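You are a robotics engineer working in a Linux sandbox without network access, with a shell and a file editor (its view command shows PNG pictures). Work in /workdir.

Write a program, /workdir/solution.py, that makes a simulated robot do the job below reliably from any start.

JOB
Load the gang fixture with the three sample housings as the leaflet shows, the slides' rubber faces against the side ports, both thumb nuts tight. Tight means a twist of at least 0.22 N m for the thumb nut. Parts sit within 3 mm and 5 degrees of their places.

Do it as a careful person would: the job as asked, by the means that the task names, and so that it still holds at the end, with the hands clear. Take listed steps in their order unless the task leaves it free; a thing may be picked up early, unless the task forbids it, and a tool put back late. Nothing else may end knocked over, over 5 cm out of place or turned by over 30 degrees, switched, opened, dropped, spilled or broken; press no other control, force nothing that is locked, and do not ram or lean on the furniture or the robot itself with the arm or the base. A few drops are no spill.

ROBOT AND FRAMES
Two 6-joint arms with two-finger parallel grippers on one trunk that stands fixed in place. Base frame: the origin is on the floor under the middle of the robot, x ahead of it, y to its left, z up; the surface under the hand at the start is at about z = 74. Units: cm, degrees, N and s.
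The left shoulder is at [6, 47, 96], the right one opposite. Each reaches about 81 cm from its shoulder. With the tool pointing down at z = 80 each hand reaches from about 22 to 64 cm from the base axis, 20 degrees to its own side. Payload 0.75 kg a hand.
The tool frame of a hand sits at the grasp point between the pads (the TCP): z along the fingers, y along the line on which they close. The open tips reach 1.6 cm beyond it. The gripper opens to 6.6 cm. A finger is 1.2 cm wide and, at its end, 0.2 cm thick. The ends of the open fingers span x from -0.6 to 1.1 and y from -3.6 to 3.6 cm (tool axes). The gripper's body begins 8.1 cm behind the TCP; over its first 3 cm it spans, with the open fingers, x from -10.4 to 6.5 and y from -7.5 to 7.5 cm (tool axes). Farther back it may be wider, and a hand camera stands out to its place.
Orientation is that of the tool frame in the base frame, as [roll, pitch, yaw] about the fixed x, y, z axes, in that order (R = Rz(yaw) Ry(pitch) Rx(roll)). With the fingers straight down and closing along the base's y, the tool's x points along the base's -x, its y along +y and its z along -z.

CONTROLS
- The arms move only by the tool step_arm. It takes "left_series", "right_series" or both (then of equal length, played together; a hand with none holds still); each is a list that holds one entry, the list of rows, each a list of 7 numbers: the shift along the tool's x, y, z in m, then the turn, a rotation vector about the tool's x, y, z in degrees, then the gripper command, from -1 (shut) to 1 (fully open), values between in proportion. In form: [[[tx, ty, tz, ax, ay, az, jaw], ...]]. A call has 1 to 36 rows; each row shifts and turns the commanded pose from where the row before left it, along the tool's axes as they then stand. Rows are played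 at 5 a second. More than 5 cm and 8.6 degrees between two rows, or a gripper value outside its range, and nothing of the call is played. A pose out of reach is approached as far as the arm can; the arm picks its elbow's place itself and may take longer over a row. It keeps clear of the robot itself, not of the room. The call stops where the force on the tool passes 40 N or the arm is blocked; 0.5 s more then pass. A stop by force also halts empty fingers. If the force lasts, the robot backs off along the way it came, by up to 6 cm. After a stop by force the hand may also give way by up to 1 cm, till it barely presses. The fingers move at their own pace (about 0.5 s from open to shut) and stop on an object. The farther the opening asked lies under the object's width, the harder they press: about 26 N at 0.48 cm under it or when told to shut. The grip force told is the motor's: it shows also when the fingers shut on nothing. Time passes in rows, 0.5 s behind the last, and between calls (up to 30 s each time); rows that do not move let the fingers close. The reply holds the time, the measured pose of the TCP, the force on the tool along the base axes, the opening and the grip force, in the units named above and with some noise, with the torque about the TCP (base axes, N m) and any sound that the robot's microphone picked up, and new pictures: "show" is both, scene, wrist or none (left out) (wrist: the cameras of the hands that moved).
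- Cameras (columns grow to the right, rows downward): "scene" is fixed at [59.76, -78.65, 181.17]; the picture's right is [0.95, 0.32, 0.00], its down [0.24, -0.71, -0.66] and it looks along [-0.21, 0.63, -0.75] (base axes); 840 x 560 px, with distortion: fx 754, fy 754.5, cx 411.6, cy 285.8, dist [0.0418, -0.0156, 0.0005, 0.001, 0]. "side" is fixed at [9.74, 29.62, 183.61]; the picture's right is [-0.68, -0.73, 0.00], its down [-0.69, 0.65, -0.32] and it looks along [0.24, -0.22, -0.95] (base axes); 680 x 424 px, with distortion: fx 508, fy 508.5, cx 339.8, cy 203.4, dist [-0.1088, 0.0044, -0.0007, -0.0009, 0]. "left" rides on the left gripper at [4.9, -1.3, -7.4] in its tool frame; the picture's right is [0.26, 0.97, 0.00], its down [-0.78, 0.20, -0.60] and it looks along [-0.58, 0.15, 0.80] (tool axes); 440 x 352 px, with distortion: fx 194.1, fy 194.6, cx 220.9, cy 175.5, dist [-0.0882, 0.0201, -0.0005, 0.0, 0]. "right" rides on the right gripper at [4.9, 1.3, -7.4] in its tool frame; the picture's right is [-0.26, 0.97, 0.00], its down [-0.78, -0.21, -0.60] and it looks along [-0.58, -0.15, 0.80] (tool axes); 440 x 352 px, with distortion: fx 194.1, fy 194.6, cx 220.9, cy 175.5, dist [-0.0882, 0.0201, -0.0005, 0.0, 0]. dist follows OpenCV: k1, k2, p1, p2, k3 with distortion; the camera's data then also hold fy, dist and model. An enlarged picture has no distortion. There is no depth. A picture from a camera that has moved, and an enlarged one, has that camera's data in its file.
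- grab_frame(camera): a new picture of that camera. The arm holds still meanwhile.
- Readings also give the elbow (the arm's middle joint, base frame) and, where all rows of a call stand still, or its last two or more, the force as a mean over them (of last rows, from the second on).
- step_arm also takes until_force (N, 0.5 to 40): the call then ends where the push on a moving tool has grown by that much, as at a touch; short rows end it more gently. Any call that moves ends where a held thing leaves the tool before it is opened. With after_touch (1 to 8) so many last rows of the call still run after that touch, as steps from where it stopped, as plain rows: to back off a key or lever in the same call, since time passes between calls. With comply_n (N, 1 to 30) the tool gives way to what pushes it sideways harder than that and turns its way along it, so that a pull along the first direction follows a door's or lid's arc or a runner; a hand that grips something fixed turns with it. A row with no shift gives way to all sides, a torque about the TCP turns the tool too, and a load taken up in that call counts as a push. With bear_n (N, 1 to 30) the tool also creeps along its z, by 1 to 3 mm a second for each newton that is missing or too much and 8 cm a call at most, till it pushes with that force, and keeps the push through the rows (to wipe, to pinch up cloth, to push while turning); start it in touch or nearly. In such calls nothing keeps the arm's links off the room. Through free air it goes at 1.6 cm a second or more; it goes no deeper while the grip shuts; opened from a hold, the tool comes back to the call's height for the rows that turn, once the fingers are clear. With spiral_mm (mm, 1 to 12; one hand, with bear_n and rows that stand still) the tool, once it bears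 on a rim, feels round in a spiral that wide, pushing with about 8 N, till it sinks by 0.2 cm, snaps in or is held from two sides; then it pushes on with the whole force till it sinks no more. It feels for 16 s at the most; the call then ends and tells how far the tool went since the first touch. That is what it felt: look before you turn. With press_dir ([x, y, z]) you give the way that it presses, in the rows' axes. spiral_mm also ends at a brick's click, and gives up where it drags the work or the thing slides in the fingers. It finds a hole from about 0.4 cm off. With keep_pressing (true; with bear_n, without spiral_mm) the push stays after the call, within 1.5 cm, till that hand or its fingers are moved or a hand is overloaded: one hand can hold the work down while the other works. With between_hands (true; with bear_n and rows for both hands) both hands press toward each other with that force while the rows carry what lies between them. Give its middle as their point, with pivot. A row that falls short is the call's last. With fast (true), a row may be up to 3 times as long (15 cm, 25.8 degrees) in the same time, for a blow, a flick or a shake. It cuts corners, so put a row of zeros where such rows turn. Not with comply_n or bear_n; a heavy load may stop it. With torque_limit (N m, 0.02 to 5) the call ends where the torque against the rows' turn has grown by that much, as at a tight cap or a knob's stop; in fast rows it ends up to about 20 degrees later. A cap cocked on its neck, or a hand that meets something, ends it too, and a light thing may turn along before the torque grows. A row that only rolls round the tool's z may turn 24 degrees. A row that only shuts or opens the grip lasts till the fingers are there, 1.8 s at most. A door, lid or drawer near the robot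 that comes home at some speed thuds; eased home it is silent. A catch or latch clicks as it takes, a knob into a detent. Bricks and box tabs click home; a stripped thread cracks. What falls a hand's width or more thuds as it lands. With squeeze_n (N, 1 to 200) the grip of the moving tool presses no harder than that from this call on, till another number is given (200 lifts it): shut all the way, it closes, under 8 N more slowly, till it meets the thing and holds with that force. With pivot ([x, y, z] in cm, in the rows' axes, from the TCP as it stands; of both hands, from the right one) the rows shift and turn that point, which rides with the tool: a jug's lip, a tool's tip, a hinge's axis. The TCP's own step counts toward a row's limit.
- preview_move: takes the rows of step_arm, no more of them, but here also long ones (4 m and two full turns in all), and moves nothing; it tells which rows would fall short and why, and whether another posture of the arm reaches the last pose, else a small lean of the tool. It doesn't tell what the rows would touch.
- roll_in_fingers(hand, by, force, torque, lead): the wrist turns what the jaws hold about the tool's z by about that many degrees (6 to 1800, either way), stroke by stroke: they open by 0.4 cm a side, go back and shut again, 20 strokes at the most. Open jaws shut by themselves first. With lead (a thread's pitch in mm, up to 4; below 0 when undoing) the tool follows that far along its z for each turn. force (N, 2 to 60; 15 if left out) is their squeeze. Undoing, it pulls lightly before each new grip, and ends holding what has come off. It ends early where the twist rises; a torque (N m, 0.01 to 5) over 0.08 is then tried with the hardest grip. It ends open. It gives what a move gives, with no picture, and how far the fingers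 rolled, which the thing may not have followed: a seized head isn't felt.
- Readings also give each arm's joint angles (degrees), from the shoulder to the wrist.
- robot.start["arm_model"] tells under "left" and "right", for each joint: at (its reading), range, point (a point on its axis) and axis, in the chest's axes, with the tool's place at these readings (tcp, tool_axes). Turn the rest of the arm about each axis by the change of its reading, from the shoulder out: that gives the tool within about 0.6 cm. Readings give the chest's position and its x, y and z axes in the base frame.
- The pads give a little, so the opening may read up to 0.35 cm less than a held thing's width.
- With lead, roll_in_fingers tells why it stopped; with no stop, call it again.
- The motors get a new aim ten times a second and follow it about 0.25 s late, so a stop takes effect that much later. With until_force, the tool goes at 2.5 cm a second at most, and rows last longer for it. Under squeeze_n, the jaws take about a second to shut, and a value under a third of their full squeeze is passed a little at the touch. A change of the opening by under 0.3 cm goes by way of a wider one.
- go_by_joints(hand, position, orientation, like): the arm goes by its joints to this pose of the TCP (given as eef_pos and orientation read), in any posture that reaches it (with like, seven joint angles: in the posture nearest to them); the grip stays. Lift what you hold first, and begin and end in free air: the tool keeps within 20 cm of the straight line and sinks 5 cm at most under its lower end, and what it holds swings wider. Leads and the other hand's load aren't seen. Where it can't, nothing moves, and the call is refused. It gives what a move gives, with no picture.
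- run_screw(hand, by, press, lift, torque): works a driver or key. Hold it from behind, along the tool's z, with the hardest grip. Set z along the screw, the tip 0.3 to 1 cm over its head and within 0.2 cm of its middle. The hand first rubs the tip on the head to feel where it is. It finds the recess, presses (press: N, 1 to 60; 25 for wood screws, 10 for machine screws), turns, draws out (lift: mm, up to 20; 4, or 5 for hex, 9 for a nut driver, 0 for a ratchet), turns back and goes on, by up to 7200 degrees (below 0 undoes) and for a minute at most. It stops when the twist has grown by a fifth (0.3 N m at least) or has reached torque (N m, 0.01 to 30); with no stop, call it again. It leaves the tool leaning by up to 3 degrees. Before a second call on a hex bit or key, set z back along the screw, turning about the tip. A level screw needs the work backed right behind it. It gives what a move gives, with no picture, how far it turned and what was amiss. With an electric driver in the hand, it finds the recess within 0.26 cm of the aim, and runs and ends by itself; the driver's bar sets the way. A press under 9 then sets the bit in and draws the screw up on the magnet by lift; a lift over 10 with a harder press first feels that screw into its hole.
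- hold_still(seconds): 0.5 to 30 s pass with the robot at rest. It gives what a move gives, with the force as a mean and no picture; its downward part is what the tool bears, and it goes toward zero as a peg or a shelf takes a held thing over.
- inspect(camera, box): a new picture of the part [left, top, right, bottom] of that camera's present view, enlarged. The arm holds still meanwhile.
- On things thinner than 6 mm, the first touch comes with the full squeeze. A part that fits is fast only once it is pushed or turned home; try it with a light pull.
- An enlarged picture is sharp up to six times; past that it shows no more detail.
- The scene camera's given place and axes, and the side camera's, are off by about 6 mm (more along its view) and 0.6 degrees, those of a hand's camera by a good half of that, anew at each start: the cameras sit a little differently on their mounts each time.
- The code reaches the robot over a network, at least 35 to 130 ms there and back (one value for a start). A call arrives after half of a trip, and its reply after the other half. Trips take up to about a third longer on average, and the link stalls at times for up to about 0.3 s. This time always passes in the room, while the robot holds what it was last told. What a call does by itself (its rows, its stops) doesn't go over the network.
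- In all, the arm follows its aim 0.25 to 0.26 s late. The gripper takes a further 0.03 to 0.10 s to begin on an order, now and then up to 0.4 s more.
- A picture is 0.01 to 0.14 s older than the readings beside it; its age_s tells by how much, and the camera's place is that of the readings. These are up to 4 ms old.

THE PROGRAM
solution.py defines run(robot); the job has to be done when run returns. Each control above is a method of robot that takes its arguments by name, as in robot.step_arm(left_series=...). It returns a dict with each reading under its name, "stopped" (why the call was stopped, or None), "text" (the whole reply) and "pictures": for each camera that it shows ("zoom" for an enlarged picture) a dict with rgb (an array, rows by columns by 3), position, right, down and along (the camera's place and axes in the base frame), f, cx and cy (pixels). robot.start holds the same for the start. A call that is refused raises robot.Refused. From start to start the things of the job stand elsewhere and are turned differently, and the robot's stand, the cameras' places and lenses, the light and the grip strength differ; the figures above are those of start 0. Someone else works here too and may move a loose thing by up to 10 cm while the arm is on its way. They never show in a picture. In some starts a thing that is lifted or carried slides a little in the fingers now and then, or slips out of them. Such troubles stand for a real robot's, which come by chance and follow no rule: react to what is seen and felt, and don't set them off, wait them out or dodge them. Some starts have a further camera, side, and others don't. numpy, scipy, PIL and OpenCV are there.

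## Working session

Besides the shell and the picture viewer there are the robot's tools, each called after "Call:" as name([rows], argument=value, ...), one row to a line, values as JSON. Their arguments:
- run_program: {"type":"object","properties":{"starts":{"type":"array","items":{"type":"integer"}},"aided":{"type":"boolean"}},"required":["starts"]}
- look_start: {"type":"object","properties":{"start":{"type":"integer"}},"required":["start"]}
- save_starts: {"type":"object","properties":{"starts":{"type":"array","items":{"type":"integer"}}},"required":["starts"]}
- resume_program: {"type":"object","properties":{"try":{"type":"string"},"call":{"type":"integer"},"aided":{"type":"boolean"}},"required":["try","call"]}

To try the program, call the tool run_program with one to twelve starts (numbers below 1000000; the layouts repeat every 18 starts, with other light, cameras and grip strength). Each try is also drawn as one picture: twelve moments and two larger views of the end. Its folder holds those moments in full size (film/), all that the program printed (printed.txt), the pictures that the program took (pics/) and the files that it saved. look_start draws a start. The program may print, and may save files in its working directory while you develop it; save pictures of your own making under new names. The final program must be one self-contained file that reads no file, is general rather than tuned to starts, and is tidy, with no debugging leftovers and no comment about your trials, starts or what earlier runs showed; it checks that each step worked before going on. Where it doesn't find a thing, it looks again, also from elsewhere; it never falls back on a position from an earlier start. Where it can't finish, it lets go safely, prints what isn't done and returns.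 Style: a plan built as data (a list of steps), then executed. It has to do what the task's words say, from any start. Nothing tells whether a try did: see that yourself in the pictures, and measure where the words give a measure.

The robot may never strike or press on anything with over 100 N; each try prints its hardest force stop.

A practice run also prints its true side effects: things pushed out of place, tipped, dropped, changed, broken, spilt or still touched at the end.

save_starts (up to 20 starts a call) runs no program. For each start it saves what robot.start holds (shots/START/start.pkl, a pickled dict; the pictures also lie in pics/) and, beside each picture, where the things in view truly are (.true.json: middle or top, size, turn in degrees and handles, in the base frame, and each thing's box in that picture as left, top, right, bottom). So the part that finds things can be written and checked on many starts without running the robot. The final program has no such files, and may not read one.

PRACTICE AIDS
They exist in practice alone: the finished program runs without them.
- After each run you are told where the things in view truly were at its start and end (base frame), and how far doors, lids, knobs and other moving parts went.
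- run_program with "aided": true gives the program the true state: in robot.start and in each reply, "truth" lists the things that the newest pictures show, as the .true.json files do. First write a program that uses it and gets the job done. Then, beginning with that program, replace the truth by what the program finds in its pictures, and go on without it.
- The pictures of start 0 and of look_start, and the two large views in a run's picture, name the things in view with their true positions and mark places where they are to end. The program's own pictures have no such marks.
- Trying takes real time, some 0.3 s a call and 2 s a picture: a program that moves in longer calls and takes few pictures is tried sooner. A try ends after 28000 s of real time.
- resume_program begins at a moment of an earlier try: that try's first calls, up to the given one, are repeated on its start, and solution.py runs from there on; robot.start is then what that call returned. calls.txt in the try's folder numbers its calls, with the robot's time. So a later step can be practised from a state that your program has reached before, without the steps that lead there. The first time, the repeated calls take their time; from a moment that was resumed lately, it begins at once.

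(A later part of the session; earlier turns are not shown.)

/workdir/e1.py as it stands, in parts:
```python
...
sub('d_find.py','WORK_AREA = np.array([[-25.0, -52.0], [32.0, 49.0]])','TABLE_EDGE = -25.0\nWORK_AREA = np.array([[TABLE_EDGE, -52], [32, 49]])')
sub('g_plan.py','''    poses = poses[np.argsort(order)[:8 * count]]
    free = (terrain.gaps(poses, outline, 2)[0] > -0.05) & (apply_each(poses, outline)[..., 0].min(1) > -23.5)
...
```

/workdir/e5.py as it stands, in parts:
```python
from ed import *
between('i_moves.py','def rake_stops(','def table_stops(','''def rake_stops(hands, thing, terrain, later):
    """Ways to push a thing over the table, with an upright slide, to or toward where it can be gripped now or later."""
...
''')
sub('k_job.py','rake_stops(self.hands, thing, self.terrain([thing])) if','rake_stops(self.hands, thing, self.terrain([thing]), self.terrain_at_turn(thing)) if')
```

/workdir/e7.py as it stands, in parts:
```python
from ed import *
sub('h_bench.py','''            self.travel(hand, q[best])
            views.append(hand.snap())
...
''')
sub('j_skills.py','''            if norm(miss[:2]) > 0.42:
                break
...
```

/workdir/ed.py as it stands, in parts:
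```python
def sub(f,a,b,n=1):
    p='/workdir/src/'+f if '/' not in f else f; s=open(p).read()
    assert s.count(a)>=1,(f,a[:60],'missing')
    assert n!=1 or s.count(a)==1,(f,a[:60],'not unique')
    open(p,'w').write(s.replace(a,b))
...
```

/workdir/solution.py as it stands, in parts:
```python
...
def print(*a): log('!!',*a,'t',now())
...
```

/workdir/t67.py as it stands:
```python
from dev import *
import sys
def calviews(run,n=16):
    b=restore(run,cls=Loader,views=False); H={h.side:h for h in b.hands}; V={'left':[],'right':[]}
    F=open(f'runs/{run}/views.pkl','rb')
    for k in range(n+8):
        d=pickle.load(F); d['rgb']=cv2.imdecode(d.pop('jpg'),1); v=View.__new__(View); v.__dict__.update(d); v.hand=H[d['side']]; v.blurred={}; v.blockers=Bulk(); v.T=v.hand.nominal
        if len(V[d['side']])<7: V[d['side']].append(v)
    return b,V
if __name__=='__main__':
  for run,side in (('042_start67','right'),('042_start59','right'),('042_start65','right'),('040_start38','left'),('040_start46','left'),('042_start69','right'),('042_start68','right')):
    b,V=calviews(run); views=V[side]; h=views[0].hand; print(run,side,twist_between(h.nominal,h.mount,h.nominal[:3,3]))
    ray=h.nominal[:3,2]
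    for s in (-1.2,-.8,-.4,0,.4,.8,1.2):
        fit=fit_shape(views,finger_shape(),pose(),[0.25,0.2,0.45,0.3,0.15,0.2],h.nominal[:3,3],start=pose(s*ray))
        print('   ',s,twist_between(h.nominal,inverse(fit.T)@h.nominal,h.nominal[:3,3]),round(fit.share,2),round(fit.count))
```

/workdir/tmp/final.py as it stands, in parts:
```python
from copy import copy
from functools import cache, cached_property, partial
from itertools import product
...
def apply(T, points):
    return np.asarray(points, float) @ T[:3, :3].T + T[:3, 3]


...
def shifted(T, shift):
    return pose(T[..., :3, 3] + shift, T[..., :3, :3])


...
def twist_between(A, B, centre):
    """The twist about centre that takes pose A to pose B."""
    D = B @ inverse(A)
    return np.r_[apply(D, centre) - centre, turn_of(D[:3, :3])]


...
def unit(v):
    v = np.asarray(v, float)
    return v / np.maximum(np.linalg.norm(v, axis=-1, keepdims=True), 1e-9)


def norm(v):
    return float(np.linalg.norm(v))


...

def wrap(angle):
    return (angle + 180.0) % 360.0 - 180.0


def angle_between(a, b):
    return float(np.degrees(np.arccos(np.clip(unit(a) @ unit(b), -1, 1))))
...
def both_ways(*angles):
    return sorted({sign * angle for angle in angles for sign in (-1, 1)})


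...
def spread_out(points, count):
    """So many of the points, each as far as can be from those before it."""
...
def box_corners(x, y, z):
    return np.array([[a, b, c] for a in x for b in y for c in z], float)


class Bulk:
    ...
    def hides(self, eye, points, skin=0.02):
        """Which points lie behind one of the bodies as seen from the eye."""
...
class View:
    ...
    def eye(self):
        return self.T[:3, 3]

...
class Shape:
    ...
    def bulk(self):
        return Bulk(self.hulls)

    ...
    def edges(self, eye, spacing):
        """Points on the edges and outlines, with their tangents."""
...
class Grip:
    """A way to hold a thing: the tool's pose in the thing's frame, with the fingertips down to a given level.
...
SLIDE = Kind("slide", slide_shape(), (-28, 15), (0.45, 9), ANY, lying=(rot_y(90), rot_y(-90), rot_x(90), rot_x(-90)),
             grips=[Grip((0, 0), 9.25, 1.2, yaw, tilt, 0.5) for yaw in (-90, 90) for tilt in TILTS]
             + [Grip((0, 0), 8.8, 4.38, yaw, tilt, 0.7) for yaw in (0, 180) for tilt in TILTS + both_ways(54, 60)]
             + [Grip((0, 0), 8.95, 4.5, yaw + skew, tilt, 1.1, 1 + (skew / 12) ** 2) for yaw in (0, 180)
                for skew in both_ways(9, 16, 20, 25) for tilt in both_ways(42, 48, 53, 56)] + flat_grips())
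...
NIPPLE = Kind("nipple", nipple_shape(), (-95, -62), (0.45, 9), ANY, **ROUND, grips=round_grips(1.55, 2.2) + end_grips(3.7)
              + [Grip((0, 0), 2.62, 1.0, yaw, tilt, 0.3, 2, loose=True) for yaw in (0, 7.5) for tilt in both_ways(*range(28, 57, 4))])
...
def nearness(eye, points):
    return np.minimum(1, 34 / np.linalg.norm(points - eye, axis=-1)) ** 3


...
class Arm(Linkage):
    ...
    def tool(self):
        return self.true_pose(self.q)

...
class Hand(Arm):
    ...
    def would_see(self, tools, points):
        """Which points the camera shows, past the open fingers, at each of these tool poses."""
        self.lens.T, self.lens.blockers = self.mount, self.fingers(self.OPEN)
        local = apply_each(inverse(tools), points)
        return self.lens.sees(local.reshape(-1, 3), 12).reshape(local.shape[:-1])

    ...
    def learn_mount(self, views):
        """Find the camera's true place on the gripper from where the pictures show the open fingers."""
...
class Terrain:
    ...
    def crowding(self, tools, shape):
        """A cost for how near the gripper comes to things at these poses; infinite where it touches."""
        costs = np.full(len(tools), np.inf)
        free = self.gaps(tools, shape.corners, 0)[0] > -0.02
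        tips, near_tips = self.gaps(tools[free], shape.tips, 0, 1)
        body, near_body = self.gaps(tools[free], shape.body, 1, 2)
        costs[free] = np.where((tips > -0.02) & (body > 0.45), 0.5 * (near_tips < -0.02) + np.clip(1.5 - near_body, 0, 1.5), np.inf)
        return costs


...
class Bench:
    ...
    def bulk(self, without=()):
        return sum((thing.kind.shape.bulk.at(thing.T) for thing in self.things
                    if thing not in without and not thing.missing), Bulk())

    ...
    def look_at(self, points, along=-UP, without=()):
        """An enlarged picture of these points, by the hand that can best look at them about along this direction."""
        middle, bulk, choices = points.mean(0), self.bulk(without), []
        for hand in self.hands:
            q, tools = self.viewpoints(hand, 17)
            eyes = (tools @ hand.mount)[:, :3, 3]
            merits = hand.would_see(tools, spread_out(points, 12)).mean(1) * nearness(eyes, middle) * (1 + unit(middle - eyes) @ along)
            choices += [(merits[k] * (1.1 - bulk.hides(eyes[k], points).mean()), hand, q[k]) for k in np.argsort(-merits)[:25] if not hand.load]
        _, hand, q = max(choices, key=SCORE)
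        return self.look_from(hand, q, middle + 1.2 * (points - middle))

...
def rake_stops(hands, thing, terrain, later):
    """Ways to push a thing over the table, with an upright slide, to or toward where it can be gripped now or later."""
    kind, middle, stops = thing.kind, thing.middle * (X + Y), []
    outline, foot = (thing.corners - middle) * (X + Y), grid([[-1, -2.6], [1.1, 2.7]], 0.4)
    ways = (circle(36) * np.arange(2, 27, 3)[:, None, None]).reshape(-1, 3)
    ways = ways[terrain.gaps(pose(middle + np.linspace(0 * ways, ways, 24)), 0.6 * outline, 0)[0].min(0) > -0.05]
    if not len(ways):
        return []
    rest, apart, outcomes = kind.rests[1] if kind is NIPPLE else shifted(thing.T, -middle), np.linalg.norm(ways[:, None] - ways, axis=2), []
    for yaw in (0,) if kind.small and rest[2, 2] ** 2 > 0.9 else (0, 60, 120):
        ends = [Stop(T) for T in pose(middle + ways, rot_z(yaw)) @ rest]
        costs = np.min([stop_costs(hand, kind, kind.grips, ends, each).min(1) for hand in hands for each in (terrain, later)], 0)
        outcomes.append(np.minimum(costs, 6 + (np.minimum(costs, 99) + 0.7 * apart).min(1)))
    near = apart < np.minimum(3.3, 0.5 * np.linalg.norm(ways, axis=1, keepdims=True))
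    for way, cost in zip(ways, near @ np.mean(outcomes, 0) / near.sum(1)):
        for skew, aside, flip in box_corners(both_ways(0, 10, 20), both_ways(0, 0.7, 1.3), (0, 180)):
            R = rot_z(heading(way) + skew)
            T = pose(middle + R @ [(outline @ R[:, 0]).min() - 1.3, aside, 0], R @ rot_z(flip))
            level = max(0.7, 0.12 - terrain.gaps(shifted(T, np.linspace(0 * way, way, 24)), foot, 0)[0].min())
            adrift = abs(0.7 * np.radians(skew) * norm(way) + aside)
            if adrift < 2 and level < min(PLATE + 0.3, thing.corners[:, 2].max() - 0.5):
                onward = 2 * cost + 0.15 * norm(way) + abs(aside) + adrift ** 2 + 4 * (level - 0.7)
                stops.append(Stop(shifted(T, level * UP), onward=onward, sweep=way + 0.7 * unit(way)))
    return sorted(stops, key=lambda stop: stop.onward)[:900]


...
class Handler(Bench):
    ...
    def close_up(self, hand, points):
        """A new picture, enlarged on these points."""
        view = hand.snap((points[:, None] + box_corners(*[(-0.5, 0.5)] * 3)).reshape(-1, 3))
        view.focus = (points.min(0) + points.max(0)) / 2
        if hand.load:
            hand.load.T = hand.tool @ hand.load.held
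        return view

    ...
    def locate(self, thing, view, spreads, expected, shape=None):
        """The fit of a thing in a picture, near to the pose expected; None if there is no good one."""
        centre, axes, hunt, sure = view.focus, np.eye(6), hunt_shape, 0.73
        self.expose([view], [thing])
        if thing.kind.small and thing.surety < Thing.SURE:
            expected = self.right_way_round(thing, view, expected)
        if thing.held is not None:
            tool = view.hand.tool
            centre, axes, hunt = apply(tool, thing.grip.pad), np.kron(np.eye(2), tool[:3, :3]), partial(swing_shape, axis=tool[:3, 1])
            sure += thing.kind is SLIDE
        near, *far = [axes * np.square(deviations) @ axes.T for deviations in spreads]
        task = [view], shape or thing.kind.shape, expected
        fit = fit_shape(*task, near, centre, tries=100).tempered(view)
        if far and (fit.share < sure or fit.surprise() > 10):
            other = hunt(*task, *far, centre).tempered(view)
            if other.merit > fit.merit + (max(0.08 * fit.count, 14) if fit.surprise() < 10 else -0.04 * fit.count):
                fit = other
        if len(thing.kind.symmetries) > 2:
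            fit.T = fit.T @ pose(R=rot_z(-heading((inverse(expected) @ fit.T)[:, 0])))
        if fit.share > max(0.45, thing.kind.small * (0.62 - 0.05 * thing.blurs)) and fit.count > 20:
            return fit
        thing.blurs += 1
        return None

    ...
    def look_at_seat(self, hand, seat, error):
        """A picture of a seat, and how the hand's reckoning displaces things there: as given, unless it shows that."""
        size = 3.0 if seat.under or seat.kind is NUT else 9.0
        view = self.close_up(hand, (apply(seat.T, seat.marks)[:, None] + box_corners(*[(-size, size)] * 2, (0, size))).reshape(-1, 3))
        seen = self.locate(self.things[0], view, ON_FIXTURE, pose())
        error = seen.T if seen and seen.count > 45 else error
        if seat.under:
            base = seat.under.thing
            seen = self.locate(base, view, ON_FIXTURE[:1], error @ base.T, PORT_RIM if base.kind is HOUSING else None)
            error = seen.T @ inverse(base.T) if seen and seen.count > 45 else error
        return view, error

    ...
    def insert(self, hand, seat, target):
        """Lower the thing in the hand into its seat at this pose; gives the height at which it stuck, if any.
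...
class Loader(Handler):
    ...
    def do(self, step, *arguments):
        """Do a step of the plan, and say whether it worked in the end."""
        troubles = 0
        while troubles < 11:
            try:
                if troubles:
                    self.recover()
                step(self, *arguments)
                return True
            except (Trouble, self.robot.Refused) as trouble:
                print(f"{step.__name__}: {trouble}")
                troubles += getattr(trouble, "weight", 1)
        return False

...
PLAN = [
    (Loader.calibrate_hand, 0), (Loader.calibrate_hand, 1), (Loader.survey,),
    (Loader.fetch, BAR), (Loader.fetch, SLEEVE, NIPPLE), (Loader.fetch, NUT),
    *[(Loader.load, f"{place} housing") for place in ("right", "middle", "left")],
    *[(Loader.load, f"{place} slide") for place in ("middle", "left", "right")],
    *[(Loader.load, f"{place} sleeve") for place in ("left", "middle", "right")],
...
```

```bash
cd /workdir && sed -n '1,107p;125,290p' src/c_models.py
```

```text
# ---------------------------------------------------------------- the things of the job (cm)
# All places are given in the fixture's frame, in which the table top lies at z = 0.

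PLATE, FLOOR = 1.4, 2.2
NESTS = (9.0, 0.0, -9.0)
STUDS = (15.5, -15.5)
PORT_X = -1.03
STUD_TOP = PLATE + 13.28
PORT = np.array([0.53, 0.0, 7.94])


def fixture_shape():
    """Origin under the plate's middle; the slots lie toward +x."""
    s, h = Shape(), PLATE
    s.box((-9, 9), (-18, 18), (h - 1.2, h))
    s.outline([[-8.79, -5.53, h], [-7.46, -5.53, h], [-7.46, 5.53, h], [-8.79, 5.53, h]])
    for x, y, _ in box_corners((-7.5, 7.5), (-16.5, 16.5), (0,)):
        s.ring([x, y, h + 0.03], 0.43)
    for y in STUDS:
        s.lathe([PORT_X, y, h], [(0.8, 0), (0.8, 10.98), (0.4, 10.98), (0.4, 13.13), (0.28, 13.28)], rings=(1, 4))
    for y in NESTS:
        for k in (-1, 1):
            wall = (3.61, 0), (3.61, 2.55), (2.99, 2.55), (2.72, 2.26), (2.72, 0)
            s.prism([[-7.14, y + k * a, h + b] for a, b in wall], 12.82 * X)
            guide = (3.61, 0), (3.61, 4.75), (2.53, 4.75), (2.26, 4.39), (2.26, 0)
            s.prism([[5.99, y + k * a, h + b] for a, b in guide], 1.28 * X)
        for half, wall in ((2.72, ((-7.14, 0), (-7.14, 1.62), (-6.58, 1.62), (-6.27, 1.26), (-6.27, 0))),
                           (3.61, ((5.68, 0), (5.68, 2.84), (5.95, 3.39), (5.99, 3.39), (5.99, 0))),
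                           (3.61, ((8.09, 0), (8.09, 6.53), (7.58, 6.53), (7.27, 6.04), (7.27, 0)))):
            s.prism([[a, y - half, h + b] for a, b in wall], 2 * half * Y)
        s.box((-6.27, 5.68), (y - 2.72, y + 2.72), (h, FLOOR), edges=False)
        s.box((0.68, 5.68), (y - 2.72, y + 2.72), (h, h + 2.13), edges=False)
        s.line([0.68, y - 2.72, h + 2.13], [0.68, y + 2.72, h + 2.13])
    return s


def port_shape():
    """The top port of a housing, in the housing's frame."""
    return Shape().lathe(PORT * X, [(1.47, 6.2), (1.47, PORT[2])], rings=(1,)).ring(PORT, 1.11)


def housing_shape():
    """Origin under the middle; the side port points along +x, the open shroud with the contacts along -x."""
    s = port_shape()
    tube = [(1.13, 1.85), (1.81, 3.53), (1.81, 6.98), (1.96, 6.98), (1.96, 7.4)]
    s.lathe(6.98 * UP, tube, X, rings=(3, 4)).ring([7.4, 0, 6.98], 1.49, X)
    s.body(np.vstack([box_corners((-4.7, -1.06), (-1.08, 1.08), (6.2, 8.03)),
                      box_corners((-4.7, -1.53), (-1.55, 1.55), (6.2, 8.03)),
                      box_corners((-4.7, -1.53), (-1.08, 1.08), (8.49,))]))
    s.rounding([-1.53, 0, 8.03], 0.47, (-1.08, 1.08), Y, [1, 0, 1])
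    s.lathe([-4.53, 0, 9.65], [(0.73, -1.08), (0.73, -0.68)], Y)
    s.ring([-4.53, -1.08, 9.65], 0.36, Y).ring([-4.53, -0.68, 9.65], 0.36, Y)
    s.box((-4.75, 2.33), (-2.1, 2.1), (3.17, 6.28), edges=False)
    s.outline([[-4.75, -2.1, 6.28], [2.33, -2.1, 6.28], [2.33, 2.1, 6.28], [-4.75, 2.1, 6.28]], closed=False)
    base = [[x, k * y, 1.6] for k in (-1, 1) for x, y in ((-4.6, 2.55), (6.5, 2.55), (7.13, 1.95))]
    s.prism(base, 1.57 * UP, edges=False).box((-4.0, 0.0), (-2.55, 2.55), (0, 1.6), edges=False)
    s.box((-7.28, -4.7), (-1.3, 1.3), (9.07, 9.19), edges=False).box((-5.0, -4.7), (-1.3, 1.3), (1.43, 9.07), edges=False)
    s.outline([[-7.28, -1.3, 9.19], [-7.28, 1.3, 9.19], [-4.7, 1.3, 9.19], [-4.7, -1.3, 9.19]])
    for x, y, z in ((7.13, 1.95, 1.75), (7.13, 1.95, 3.17), (-7.28, 1.13, 9.07)):
        s.line([x, -y, z], [x, y, z])
    s.line([-6.52, 0.85, 2.2], [-6.52, 0.85, 8.97])
    for z in 8.03 - 0.883 * np.arange(7):
        s.outline([[-6.58, 0.155 * a, z + 0.155 * b] for a, b in ((-1, -1), (-1, 1), (1, 1), (1, -1))])
    for k in (-1, 1):
        s.rounding([0, 1.08 * k, 8.03], 0.47, (-4.5, -1.53), X, [0, k, 1])
        s.rounding([-1.53, 1.08 * k, 0], 0.47, (6.2, 8.03), UP, [1, k, 0])
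        s.lathe([-6.98, 0.91 * k, 9.19], [(0.16, 0), (0.16, 0.33)], rings=(1,))
        s.line([-7.28, 1.13 * k, 6.53], [-7.28, 1.55 * k, 6.53])
        for inner, low, high in ((1.13, 6.71, 9.33), (1.55, 1.43, 6.71)):
            s.box((-7.36, -7.17), (k * inner, k * (inner + 0.275)), (low, high))
            s.box((-7.28, -4.75), (k * (inner + 0.03), k * (inner + 0.17)), (low, min(high - 0.04, 9.07)), edges=False)
        for x0, x1, y, z in ((2.33, 5.9, 1.88, 6.28), (-3.8, 0, 2.55, 0), (1.8, 6.5, 2.55, 1.75),
                             (-3.8, 6.5, 2.55, 3.17), (-7.17, -4.75, 1.8, 6.68)):
            s.line([x0, k * y, z], [x1, k * y, z])
    return s


def slide_shape():
    """Origin under the middle; the rubber faces -x."""
    return Shape().box((-0.6, 0.6), (-2.19, 2.19), (0, 10.6)).ring([-0.61, 0, 7.0], 2.1, X)


def sleeve_shape():
    profile = [(0.9, 0), (1.1, 0.4), (1.1, 0.84), (1.4, 0.84), (1.4, 1.78), (1.33, 1.85)]
    return Shape().lathe([0, 0, 0], profile, rings=(0, 3, 4)).ring(1.85 * UP, 0.75).ring(-0.001 * UP, 0.58)


def nipple_shape():
    profile = [(0.4, 0), (0.56, 0.35), (0.56, 1.21), (1.1, 1.21), (1.1, 2.5), (0.5, 2.5), (0.5, 3.2), (0.3, 3.7)]
    return Shape().lathe([0, 0, 0], profile, rings=(0, 3, 4)).ring(3.7 * UP, 0.2)


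def nut_shape():
    profile = [(0.82, 0), (0.82, 0.6), (1.65, 0.6), (1.62, 1.8)]
    return Shape().lathe([0, 0, 0], profile, rings=(0, 2, 3)).ring(1.8 * UP, 0.43)


def bar_shape():
    """Origin under the middle; the length lies along y."""
    s = Shape().box((-1.5, 1.5), (-17, 17), (0, 1.2))
    for y, z, _ in box_corners(NESTS + STUDS, (0, 1.2), (0,)):
        s.ring([0, y, z], 0.48 if y in STUDS else 0.65)
    return s


def surface_points(hulls, spacing):
    points = []
    for corners in hulls:
        for a, b, c in corners[ConvexHull(corners).simplices]:
            steps = np.linspace(0, 1, 2 + int(max(norm(b - a), norm(c - b), norm(c - a)) / spacing * 1.5))
            u, v = np.array(np.meshgrid(steps, steps))[:, steps[:, None] + steps < 1.001, None]
            points.append(a + u * (b - a) + v * (c - a))
    return thinned(np.vstack(hulls + points), spacing)


class Gripper:
    """The gripper's shape in the tool frame at one opening."""

    FINGER = np.array([(0.85, 0, 1.62), (-0.22, 0, 1.62), (0.85, 0.2, 1.62), (-0.22, 0.2, 1.62),
                       (2.1, 0.3, -4.1), (-2.3, 0.4, -5.1), (2.0, 2.2, -3.6), (-2.3, 2.3, -5.1)])

    def __init__(self, sign, width):
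        carriage = box_corners((-2.5, 2.7), (0.35, 3.0), (-7.6, -4.4))
        jaws = [(part + width / 2 * Y) * [1, k, 1] for part in (self.FINGER, carriage) for k in (-1, 1)]
        rail = ((-1.9, 1.9), (-7.5, 7.5), (-10.2, -7.65)), ((-3.4, 3.2), (-6.3, 6.3), (-11, -9))
        camera = (4.3, 6.5), (1.3 * sign - 1.2, 1.3 * sign + 1.2), (-9.4, -6.9)
        block = (-10.9, -6), (-2.2, 2.2), (-14.5, -9.45)
        wrist = ((-6, 2.7), (-2.7, 2.7), (-16, -10)), ((-4, 4), (-4, 4), (-24, -16))
        hulls = jaws + [box_corners(*limits) for limits in (*rail, camera, block, *wrist)]
        self.fingers = Bulk(jaws).grown(0.12)
        self.corners, self.tips, self.body = np.vstack(hulls), surface_points(hulls[:2], 0.6), surface_points(hulls, 1.5)
        self.tips, self.body = self.tips[self.tips[:, 2] > -2], self.body[self.body[:, 2] < -1.5]


gripper = cache(Gripper)


class Grip:
    """A way to hold a thing: the tool's pose in the thing's frame, with the fingertips down to a given level.

    A loose grip is good for moving a thing about the table, but not for seating it. With a standoff, the
    fingers first stop that far short of their level.
    """

    def __init__(self, place, level, width, yaw, tilt, depth=0.4, cost=0.0, lean=0.0, across=0.3, loose=False, standoff=0.0):
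        self.width, self.cost, self.loose, self.standoff, self.settled = width, cost, loose, standoff, self
        self.pad = np.array([across, 0, 1.62 - depth])
        R = rot_z(yaw) @ rot_x(lean) @ rot_y(180 - tilt)
        height = level + depth * abs(R[2, 2]) + 0.55 * abs(R[2, 0]) + (width + PLAY) / 2 * abs(R[2, 1])
        self.T = pose(np.r_[place, height] - R @ self.pad, R)

    def changed(self, T, loose):
        grip = copy(self)
        grip.T, grip.loose, grip.settled = T, loose or self.loose, grip
        return grip

    def askew(self, angles):
        """This grip, taken with the tool turned a little; the thing falls into line with the pads as they shut."""
        settled = self.changed(self.T @ twisted(pose(), np.r_[0, 0, 0, angles * Y], self.pad), True)
        grip = self.changed(settled.T @ twisted(pose(), np.r_[0, 0, 0, angles * (X + UP)], self.pad), True)
        grip.settled, grip.cost = settled, self.cost + 6 + norm(angles) / 3
        return grip


class Kind:
    """A kind of thing: its shape, its colour, the ways it can rest on the table and those to grip it.

    The colour is given by limits on hue, saturation and lightness, all relative to the table's.
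    """

    def __init__(self, name, shape, hue, saturation, lightness, turns=1, lying=(), grips=()):
        self.name, self.shape = name, shape
        self.grips = list(filter(self.admits, grips))
        self.hue, self.saturation, self.lightness = hue, saturation, lightness
        self.symmetries = pose(R=rot_z(np.arange(turns) * 360 / turns))
        self.size = float(np.ptp(shape.corners, axis=0).max())
        self.small, self.rests = self.size < 5, []
        for R in (np.eye(3), *lying):
            self.rests.append(pose(-np.r_[(R @ shape.middle)[:2], (shape.corners @ R[2]).min()], R))

    def __str__(self):
        return self.name

    def admits(self, grip):
        return self.shape.bulk.gaps(apply(grip.T, gripper(0, grip.width + PLAY).body), 1).min() > 0.25

    @cached_property
    def odd_grips(self):
        """Many more grips, for where none of the usual ones has room."""
        random = np.random.default_rng(0)
        grips = [self.grips[k % len(self.grips)].askew(random.uniform(-1, 1, 3) * [9, 7, 14]) for k in range(1200)]
        return list(filter(self.admits, grips))

    def probes(self, rest):
        """Points inside the thing as it rests so, and points just beside it."""
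        margin, corners, bulk = 0.5 + 0.05 * self.size, apply(rest, self.shape.corners), self.shape.bulk.at(rest)
        points = np.random.default_rng(0).uniform(corners.min(0) - margin * (X + Y), corners.max(0) + margin * (X + Y), (9000, 3))
        gaps = bulk.gaps(points, 2 * margin)
        beside = ~bulk.grown(0.3 * margin).hides(1000 * UP, points - 50 * UP) & (gaps < margin)
        return spread_out(points[gaps < -0.05][:200], 48), spread_out(points[beside][:300], 64)

    @cached_property
    def surface(self):
        return surface_points(self.shape.hulls, 1.0)

    def tint(self, colours):
        hue, saturation, lightness = colours
        return (within(hue, self.hue, 8) * within(saturation, self.saturation, 0.06)
                * within(lightness, self.lightness, 0.2))


def round_grips(level, width, **options):
    tilts = both_ways(0, 10, 20, 28, 35, 42, 49, 56, 72, 90, 108, 130, 140, 180)
    return [Grip((0, 0), level, width, 0, tilt, **options) for tilt in tilts]


def end_grips(length):
    """Grips from end to end on a round thing that lies on its side."""
    return [Grip((0, 0), -PLAY / 2, length, yaw, 0, 0.55, 2, lean, loose=True) for yaw in (0, 7.5) for lean in (-90, 90)]


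def shroud_grips():
    """Grips on the top of a housing's shroud, from either side: they set a fallen housing on its foot."""
    return [Grip((x, 0.55 * side), 8.5 + 0.3 * (tilt > 75), width, yaw, -side * np.sign(yaw) * tilt, 0.5, 2 + 2 * (tilt > 75),
                 loose=True, standoff=0.45)
            for side, x, width in ((1, -6.03, 2.75), (-1, -5.58, 3.7)) for yaw in (-90, 90) for tilt in (30, 38, 45, 52, 60, 73, 90)]


def flat_grips():
    """Grips on either end of a slide that lies flat; those on its lower end serve to turn it."""
    grips = [Grip((-0.4 * k * np.sign(tilt), 0), 8.8, 4.38, 90 - 90 * k, tilt, 0.5, 2, loose=abs(tilt) > 60)
             for k in (-1, 1) for tilt in both_ways(36, 45, 54, 72, 90, 108, 126)]
    return grips + [grip.changed(end_over(10.6) @ grip.T, True) for grip in grips]


def end_over(length):
    return pose(length * UP, rot_x(180))


PLAY = 1.0
TILTS = both_ways(0, 8, 16, 23, 30, 36, 42, 48)
ROUND = dict(turns=24, lying=(rot_y(90), rot_y(180)))
ANY = (-999, 999)
HOUSING = Kind("housing", housing_shape(), (-105, -50), (0.11, 0.55), (-0.6, 9), lying=(rot_x(93), rot_x(-93), rot_y(11.5)),
               grips=[Grip((-2.6, 0), 6.65, 3.08, yaw, tilt, 0.8) for yaw in (0, 180) for tilt in TILTS] + shroud_grips())
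SLIDE = Kind("slide", slide_shape(), (-28, 15), (0.45, 9), ANY, lying=(rot_y(90), rot_y(-90), rot_x(90), rot_x(-90)),
             grips=[Grip((0, 0), 9.25, 1.2, yaw, tilt, 0.5) for yaw in (-90, 90) for tilt in TILTS]
             + [Grip((0, 0), 8.8, 4.38, yaw, tilt, 0.7) for yaw in (0, 180) for tilt in TILTS + both_ways(54, 60)]
             + [Grip((0, 0), 8.95, 4.5, yaw + skew, tilt, 1.1, 1 + (skew / 12) ** 2) for yaw in (0, 180)
                for skew in both_ways(9, 16, 20, 25) for tilt in both_ways(42, 48, 53, 56)] + flat_grips())
SLEEVE = Kind("sleeve", sleeve_shape(), (-62, -32), (0.55, 9), ANY, **ROUND, grips=round_grips(1.1, 2.8) + end_grips(1.85))
NIPPLE = Kind("nipple", nipple_shape(), (-95, -62), (0.45, 9), ANY, **ROUND, grips=round_grips(1.55, 2.2) + end_grips(3.7)
              + [Grip((0, 0), 2.62, 1.0, yaw, tilt, 0.3, 2, loose=True) for yaw in (0, 7.5) for tilt in both_ways(*range(28, 57, 4))])
NUT = Kind("nut", nut_shape(), ANY, (-9, 0.3), (-9, -0.7), **ROUND, grips=round_grips(0.6, 3.28, loose=True) + end_grips(1.8)
           + [Grip((0, 0), 0.5, 3.28, 0, tilt, 0.6, abs(tilt), across=0) for tilt in both_ways(0, 1.5, 3, 4.5, 6)])
BAR = Kind("bar", bar_shape(), (110, 165), (0.3, 9), ANY, turns=2,
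           grips=[Grip((0, y), 0.12, 3.0, 90, tilt, 0.5, 1.5 * abs(y) + abs(lean) / 3, lean, loose=bool(lean))
                  for y in both_ways(0, 1, 2, 3) for tilt in TILTS for lean in both_ways(0, 7) if not lean * tilt])
FIXTURE = Kind("fixture", fixture_shape(), ANY, (-9, 0.3), (-9, -0.55))
NEST_BLOCK = Kind("nests", Shape().box((-7.1, 8.1), (-12.6, 12.6), (PLATE, 4.0)), ANY, (-9, 0.3), (-9, -0.55))
LEAFLET = Kind("leaflet", leaflet_shape(), ANY, (-9, 0.25), (0.15, 9))
SLIDE_HOLDER = Kind("slide holder", Shape().box((-6.8, 6.8), (-3.2, 3.2), (0, 3)), ANY, (-9, 0.2), (0.2, 9), turns=2)
NIPPLE_HOLDER = Kind("nipple holder", Shape().box((-6.8, 6.8), (-2, 2), (0, 2)), ANY, (-9, 0.2), (0.2, 9), turns=2)
HOLDERS = {SLIDE: SLIDE_HOLDER, NIPPLE: NIPPLE_HOLDER}
BLOCKED = Kind("blocked place", Shape().box((-4, 4), (-4, 4), (0, 0.1)), ANY, ANY, ANY)
PORT_RIM = port_shape()
PORT_RIM.hulls = HOUSING.shape.hulls
```

```bash
cd /workdir && cat > e8.py <<'EOF'
from ed import *
sub('a_geom.py','''from copy import copy
''','''"""Loads the gang fixture: three housings, their slides, sleeves and nipples, the clamp bar and two thumb nuts.

Each arm first calibrates itself on the fixture with its hand camera; then the hands survey the table. Things are found by
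colour and placed exactly by fitting their edges. Each one is looked at before it is gripped, in the fingers and in its seat.
The steps are listed in PLAN, at the end. Units are cm and degrees; a pose is a 4 x 4 matrix.
"""
from copy import copy
''')
sub('a_geom.py','''def wrap(angle):
    return (angle + 180.0) % 360.0 - 180.0


''','')
sub('c_models.py','''            for side, x, width in ((1, -6.03, 2.75), (-1, -5.58, 3.7)) for yaw in (-90, 90) for tilt in (30, 38, 45, 52, 60, 73, 90)]''',
'''            for side, x, width in ((1, -6.03, 2.75), (-1, -5.58, 3.7))
            for yaw in (-90, 90) for tilt in (30, 38, 45, 52, 60, 73, 90)]''')
sub('c_models.py','''              + [Grip((0, 0), 2.62, 1.0, yaw, tilt, 0.3, 2, loose=True) for yaw in (0, 7.5) for tilt in both_ways(*range(28, 57, 4))])''',
'''              + [Grip((0, 0), 2.62, 1.0, yaw, tilt, 0.3, 2, loose=True)
                 for yaw in (0, 7.5) for tilt in both_ways(*range(28, 57, 4))])''')
sub('g_plan.py','''        costs[free] = np.where((tips > -0.02) & (body > 0.45), 0.5 * (near_tips < -0.02) + np.clip(1.5 - near_body, 0, 1.5), np.inf)
''','''        closeness = 0.5 * (near_tips < -0.02) + np.clip(1.5 - near_body, 0, 1.5)
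        costs[free] = np.where((tips > -0.02) & (body > 0.45), closeness, np.inf)
''')
sub('h_bench.py','''            merits = hand.would_see(tools, spread_out(points, 12)).mean(1) * nearness(eyes, middle) * (1 + unit(middle - eyes) @ along)
            choices += [(merits[k] * (1.1 - bulk.hides(eyes[k], points).mean()), hand, q[k]) for k in np.argsort(-merits)[:25] if not hand.load]
''','''            shown = hand.would_see(tools, spread_out(points, 12)).mean(1)
            merits = shown * nearness(eyes, middle) * (1 + unit(middle - eyes) @ along)
            choices += [(merits[k] * (1.1 - bulk.hides(eyes[k], points).mean()), hand, q[k])
                        for k in np.argsort(-merits)[:25] if not hand.load]
''')
sub('i_moves.py','''    rest, apart, outcomes = kind.rests[1] if kind is NIPPLE else shifted(thing.T, -middle), np.linalg.norm(ways[:, None] - ways, axis=2), []
''','''    rest = kind.rests[1] if kind is NIPPLE else shifted(thing.T, -middle)
    apart, outcomes = np.linalg.norm(ways[:, None] - ways, axis=2), []
''')
sub('j_skills.py','''            centre, axes, hunt = apply(tool, thing.grip.pad), np.kron(np.eye(2), tool[:3, :3]), partial(swing_shape, axis=tool[:3, 1])
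            sure += thing.kind is SLIDE
''','''            centre, axes = apply(tool, thing.grip.pad), np.kron(np.eye(2), tool[:3, :3])
            hunt, sure = partial(swing_shape, axis=tool[:3, 1]), sure + (thing.kind is SLIDE)
''')
sub('j_skills.py','''        view = self.close_up(hand, (apply(seat.T, seat.marks)[:, None] + box_corners(*[(-size, size)] * 2, (0, size))).reshape(-1, 3))
''','''        around = box_corners((-size, size), (-size, size), (0, size))
        view = self.close_up(hand, (apply(seat.T, seat.marks)[:, None] + around).reshape(-1, 3))
''')
sub('k_job.py','''        """Do a step of the plan, and say whether it worked in the end."""
''','''        """Do a step of the plan, and say whether it worked in the end. A fit or a plan that cannot be computed is trouble too."""
''')
sub('k_job.py','''            except (Trouble, self.robot.Refused) as trouble:''','''            except (Trouble, self.robot.Refused, ValueError, cv2.error) as trouble:''')
EOF
python3 e8.py && python3 final.py && python3 - <<'EOF'
import sys; sys.path.insert(0,'/workdir')
import solution; print(len(solution.PLAN))
EOF
cp -r src src_ctx14; cp solution.py final_a.py
```

```text
unused __str__ 665
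2271 lines
26
```

```bash
cd /workdir && cat > t70.py <<'EOF'
from t67 import *
for run in ('042_start67','042_start59','042_start65','040_start46'):
    b,V=calviews(run)
    for side,views in V.items():
        h=views[0].hand
        for vs in (views[:1],views):
            t=time.time(); h.learn_mount(vs); print(run,side,len(vs),twist_between(h.nominal,h.mount,h.nominal[:3,3]),round(time.time()-t,1))
EOF
python3 t70.py
```

```text
042_start67 left 1 [ 0.26  0.18 -0.72 -0.03  0.01  0.15] 0.5
042_start67 left 7 [ 0.27  0.21 -0.76  0.04  0.05  0.31] 1.7
042_start67 right 1 [ 0.57  0.63 -0.36 -0.15  0.07  0.04] 0.5
042_start67 right 7 [ 0.56  0.57 -0.39 -0.41  0.24 -0.08] 1.6
042_start59 left 1 [-0.25  0.08 -0.25  0.16 -0.01 -0.17] 0.5
042_start59 left 7 [-0.25  0.11 -0.3   0.53  0.09 -0.2 ] 1.6
042_start59 right 1 [-0.29 -0.38  0.48  0.09  0.05 -0.1 ] 0.4
042_start59 right 7 [-0.3  -0.38  0.47  0.16  0.17 -0.15] 1.5
042_start65 left 1 [ 0.08 -0.34 -0.78  0.1   0.03  0.02] 0.4
042_start65 left 7 [ 0.08 -0.28 -0.78  0.38  0.1   0.22] 1.5
042_start65 right 1 [-0.4  -0.39  0.33 -0.01 -0.    0.04] 0.5
042_start65 right 7 [-0.41 -0.4   0.33 -0.08  0.02  0.01] 1.5
040_start46 left 1 [-0.5   0.42  0.69 -0.01  0.02  0.1 ] 0.4
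040_start46 left 7 [-0.5   0.47  0.7   0.1   0.05  0.41] 1.4
040_start46 right 1 [-0.26 -0.08  0.31 -0.13  0.05 -0.  ] 0.4
040_start46 right 7 [-0.26 -0.14  0.31 -0.55  0.07 -0.14] 1.5
```

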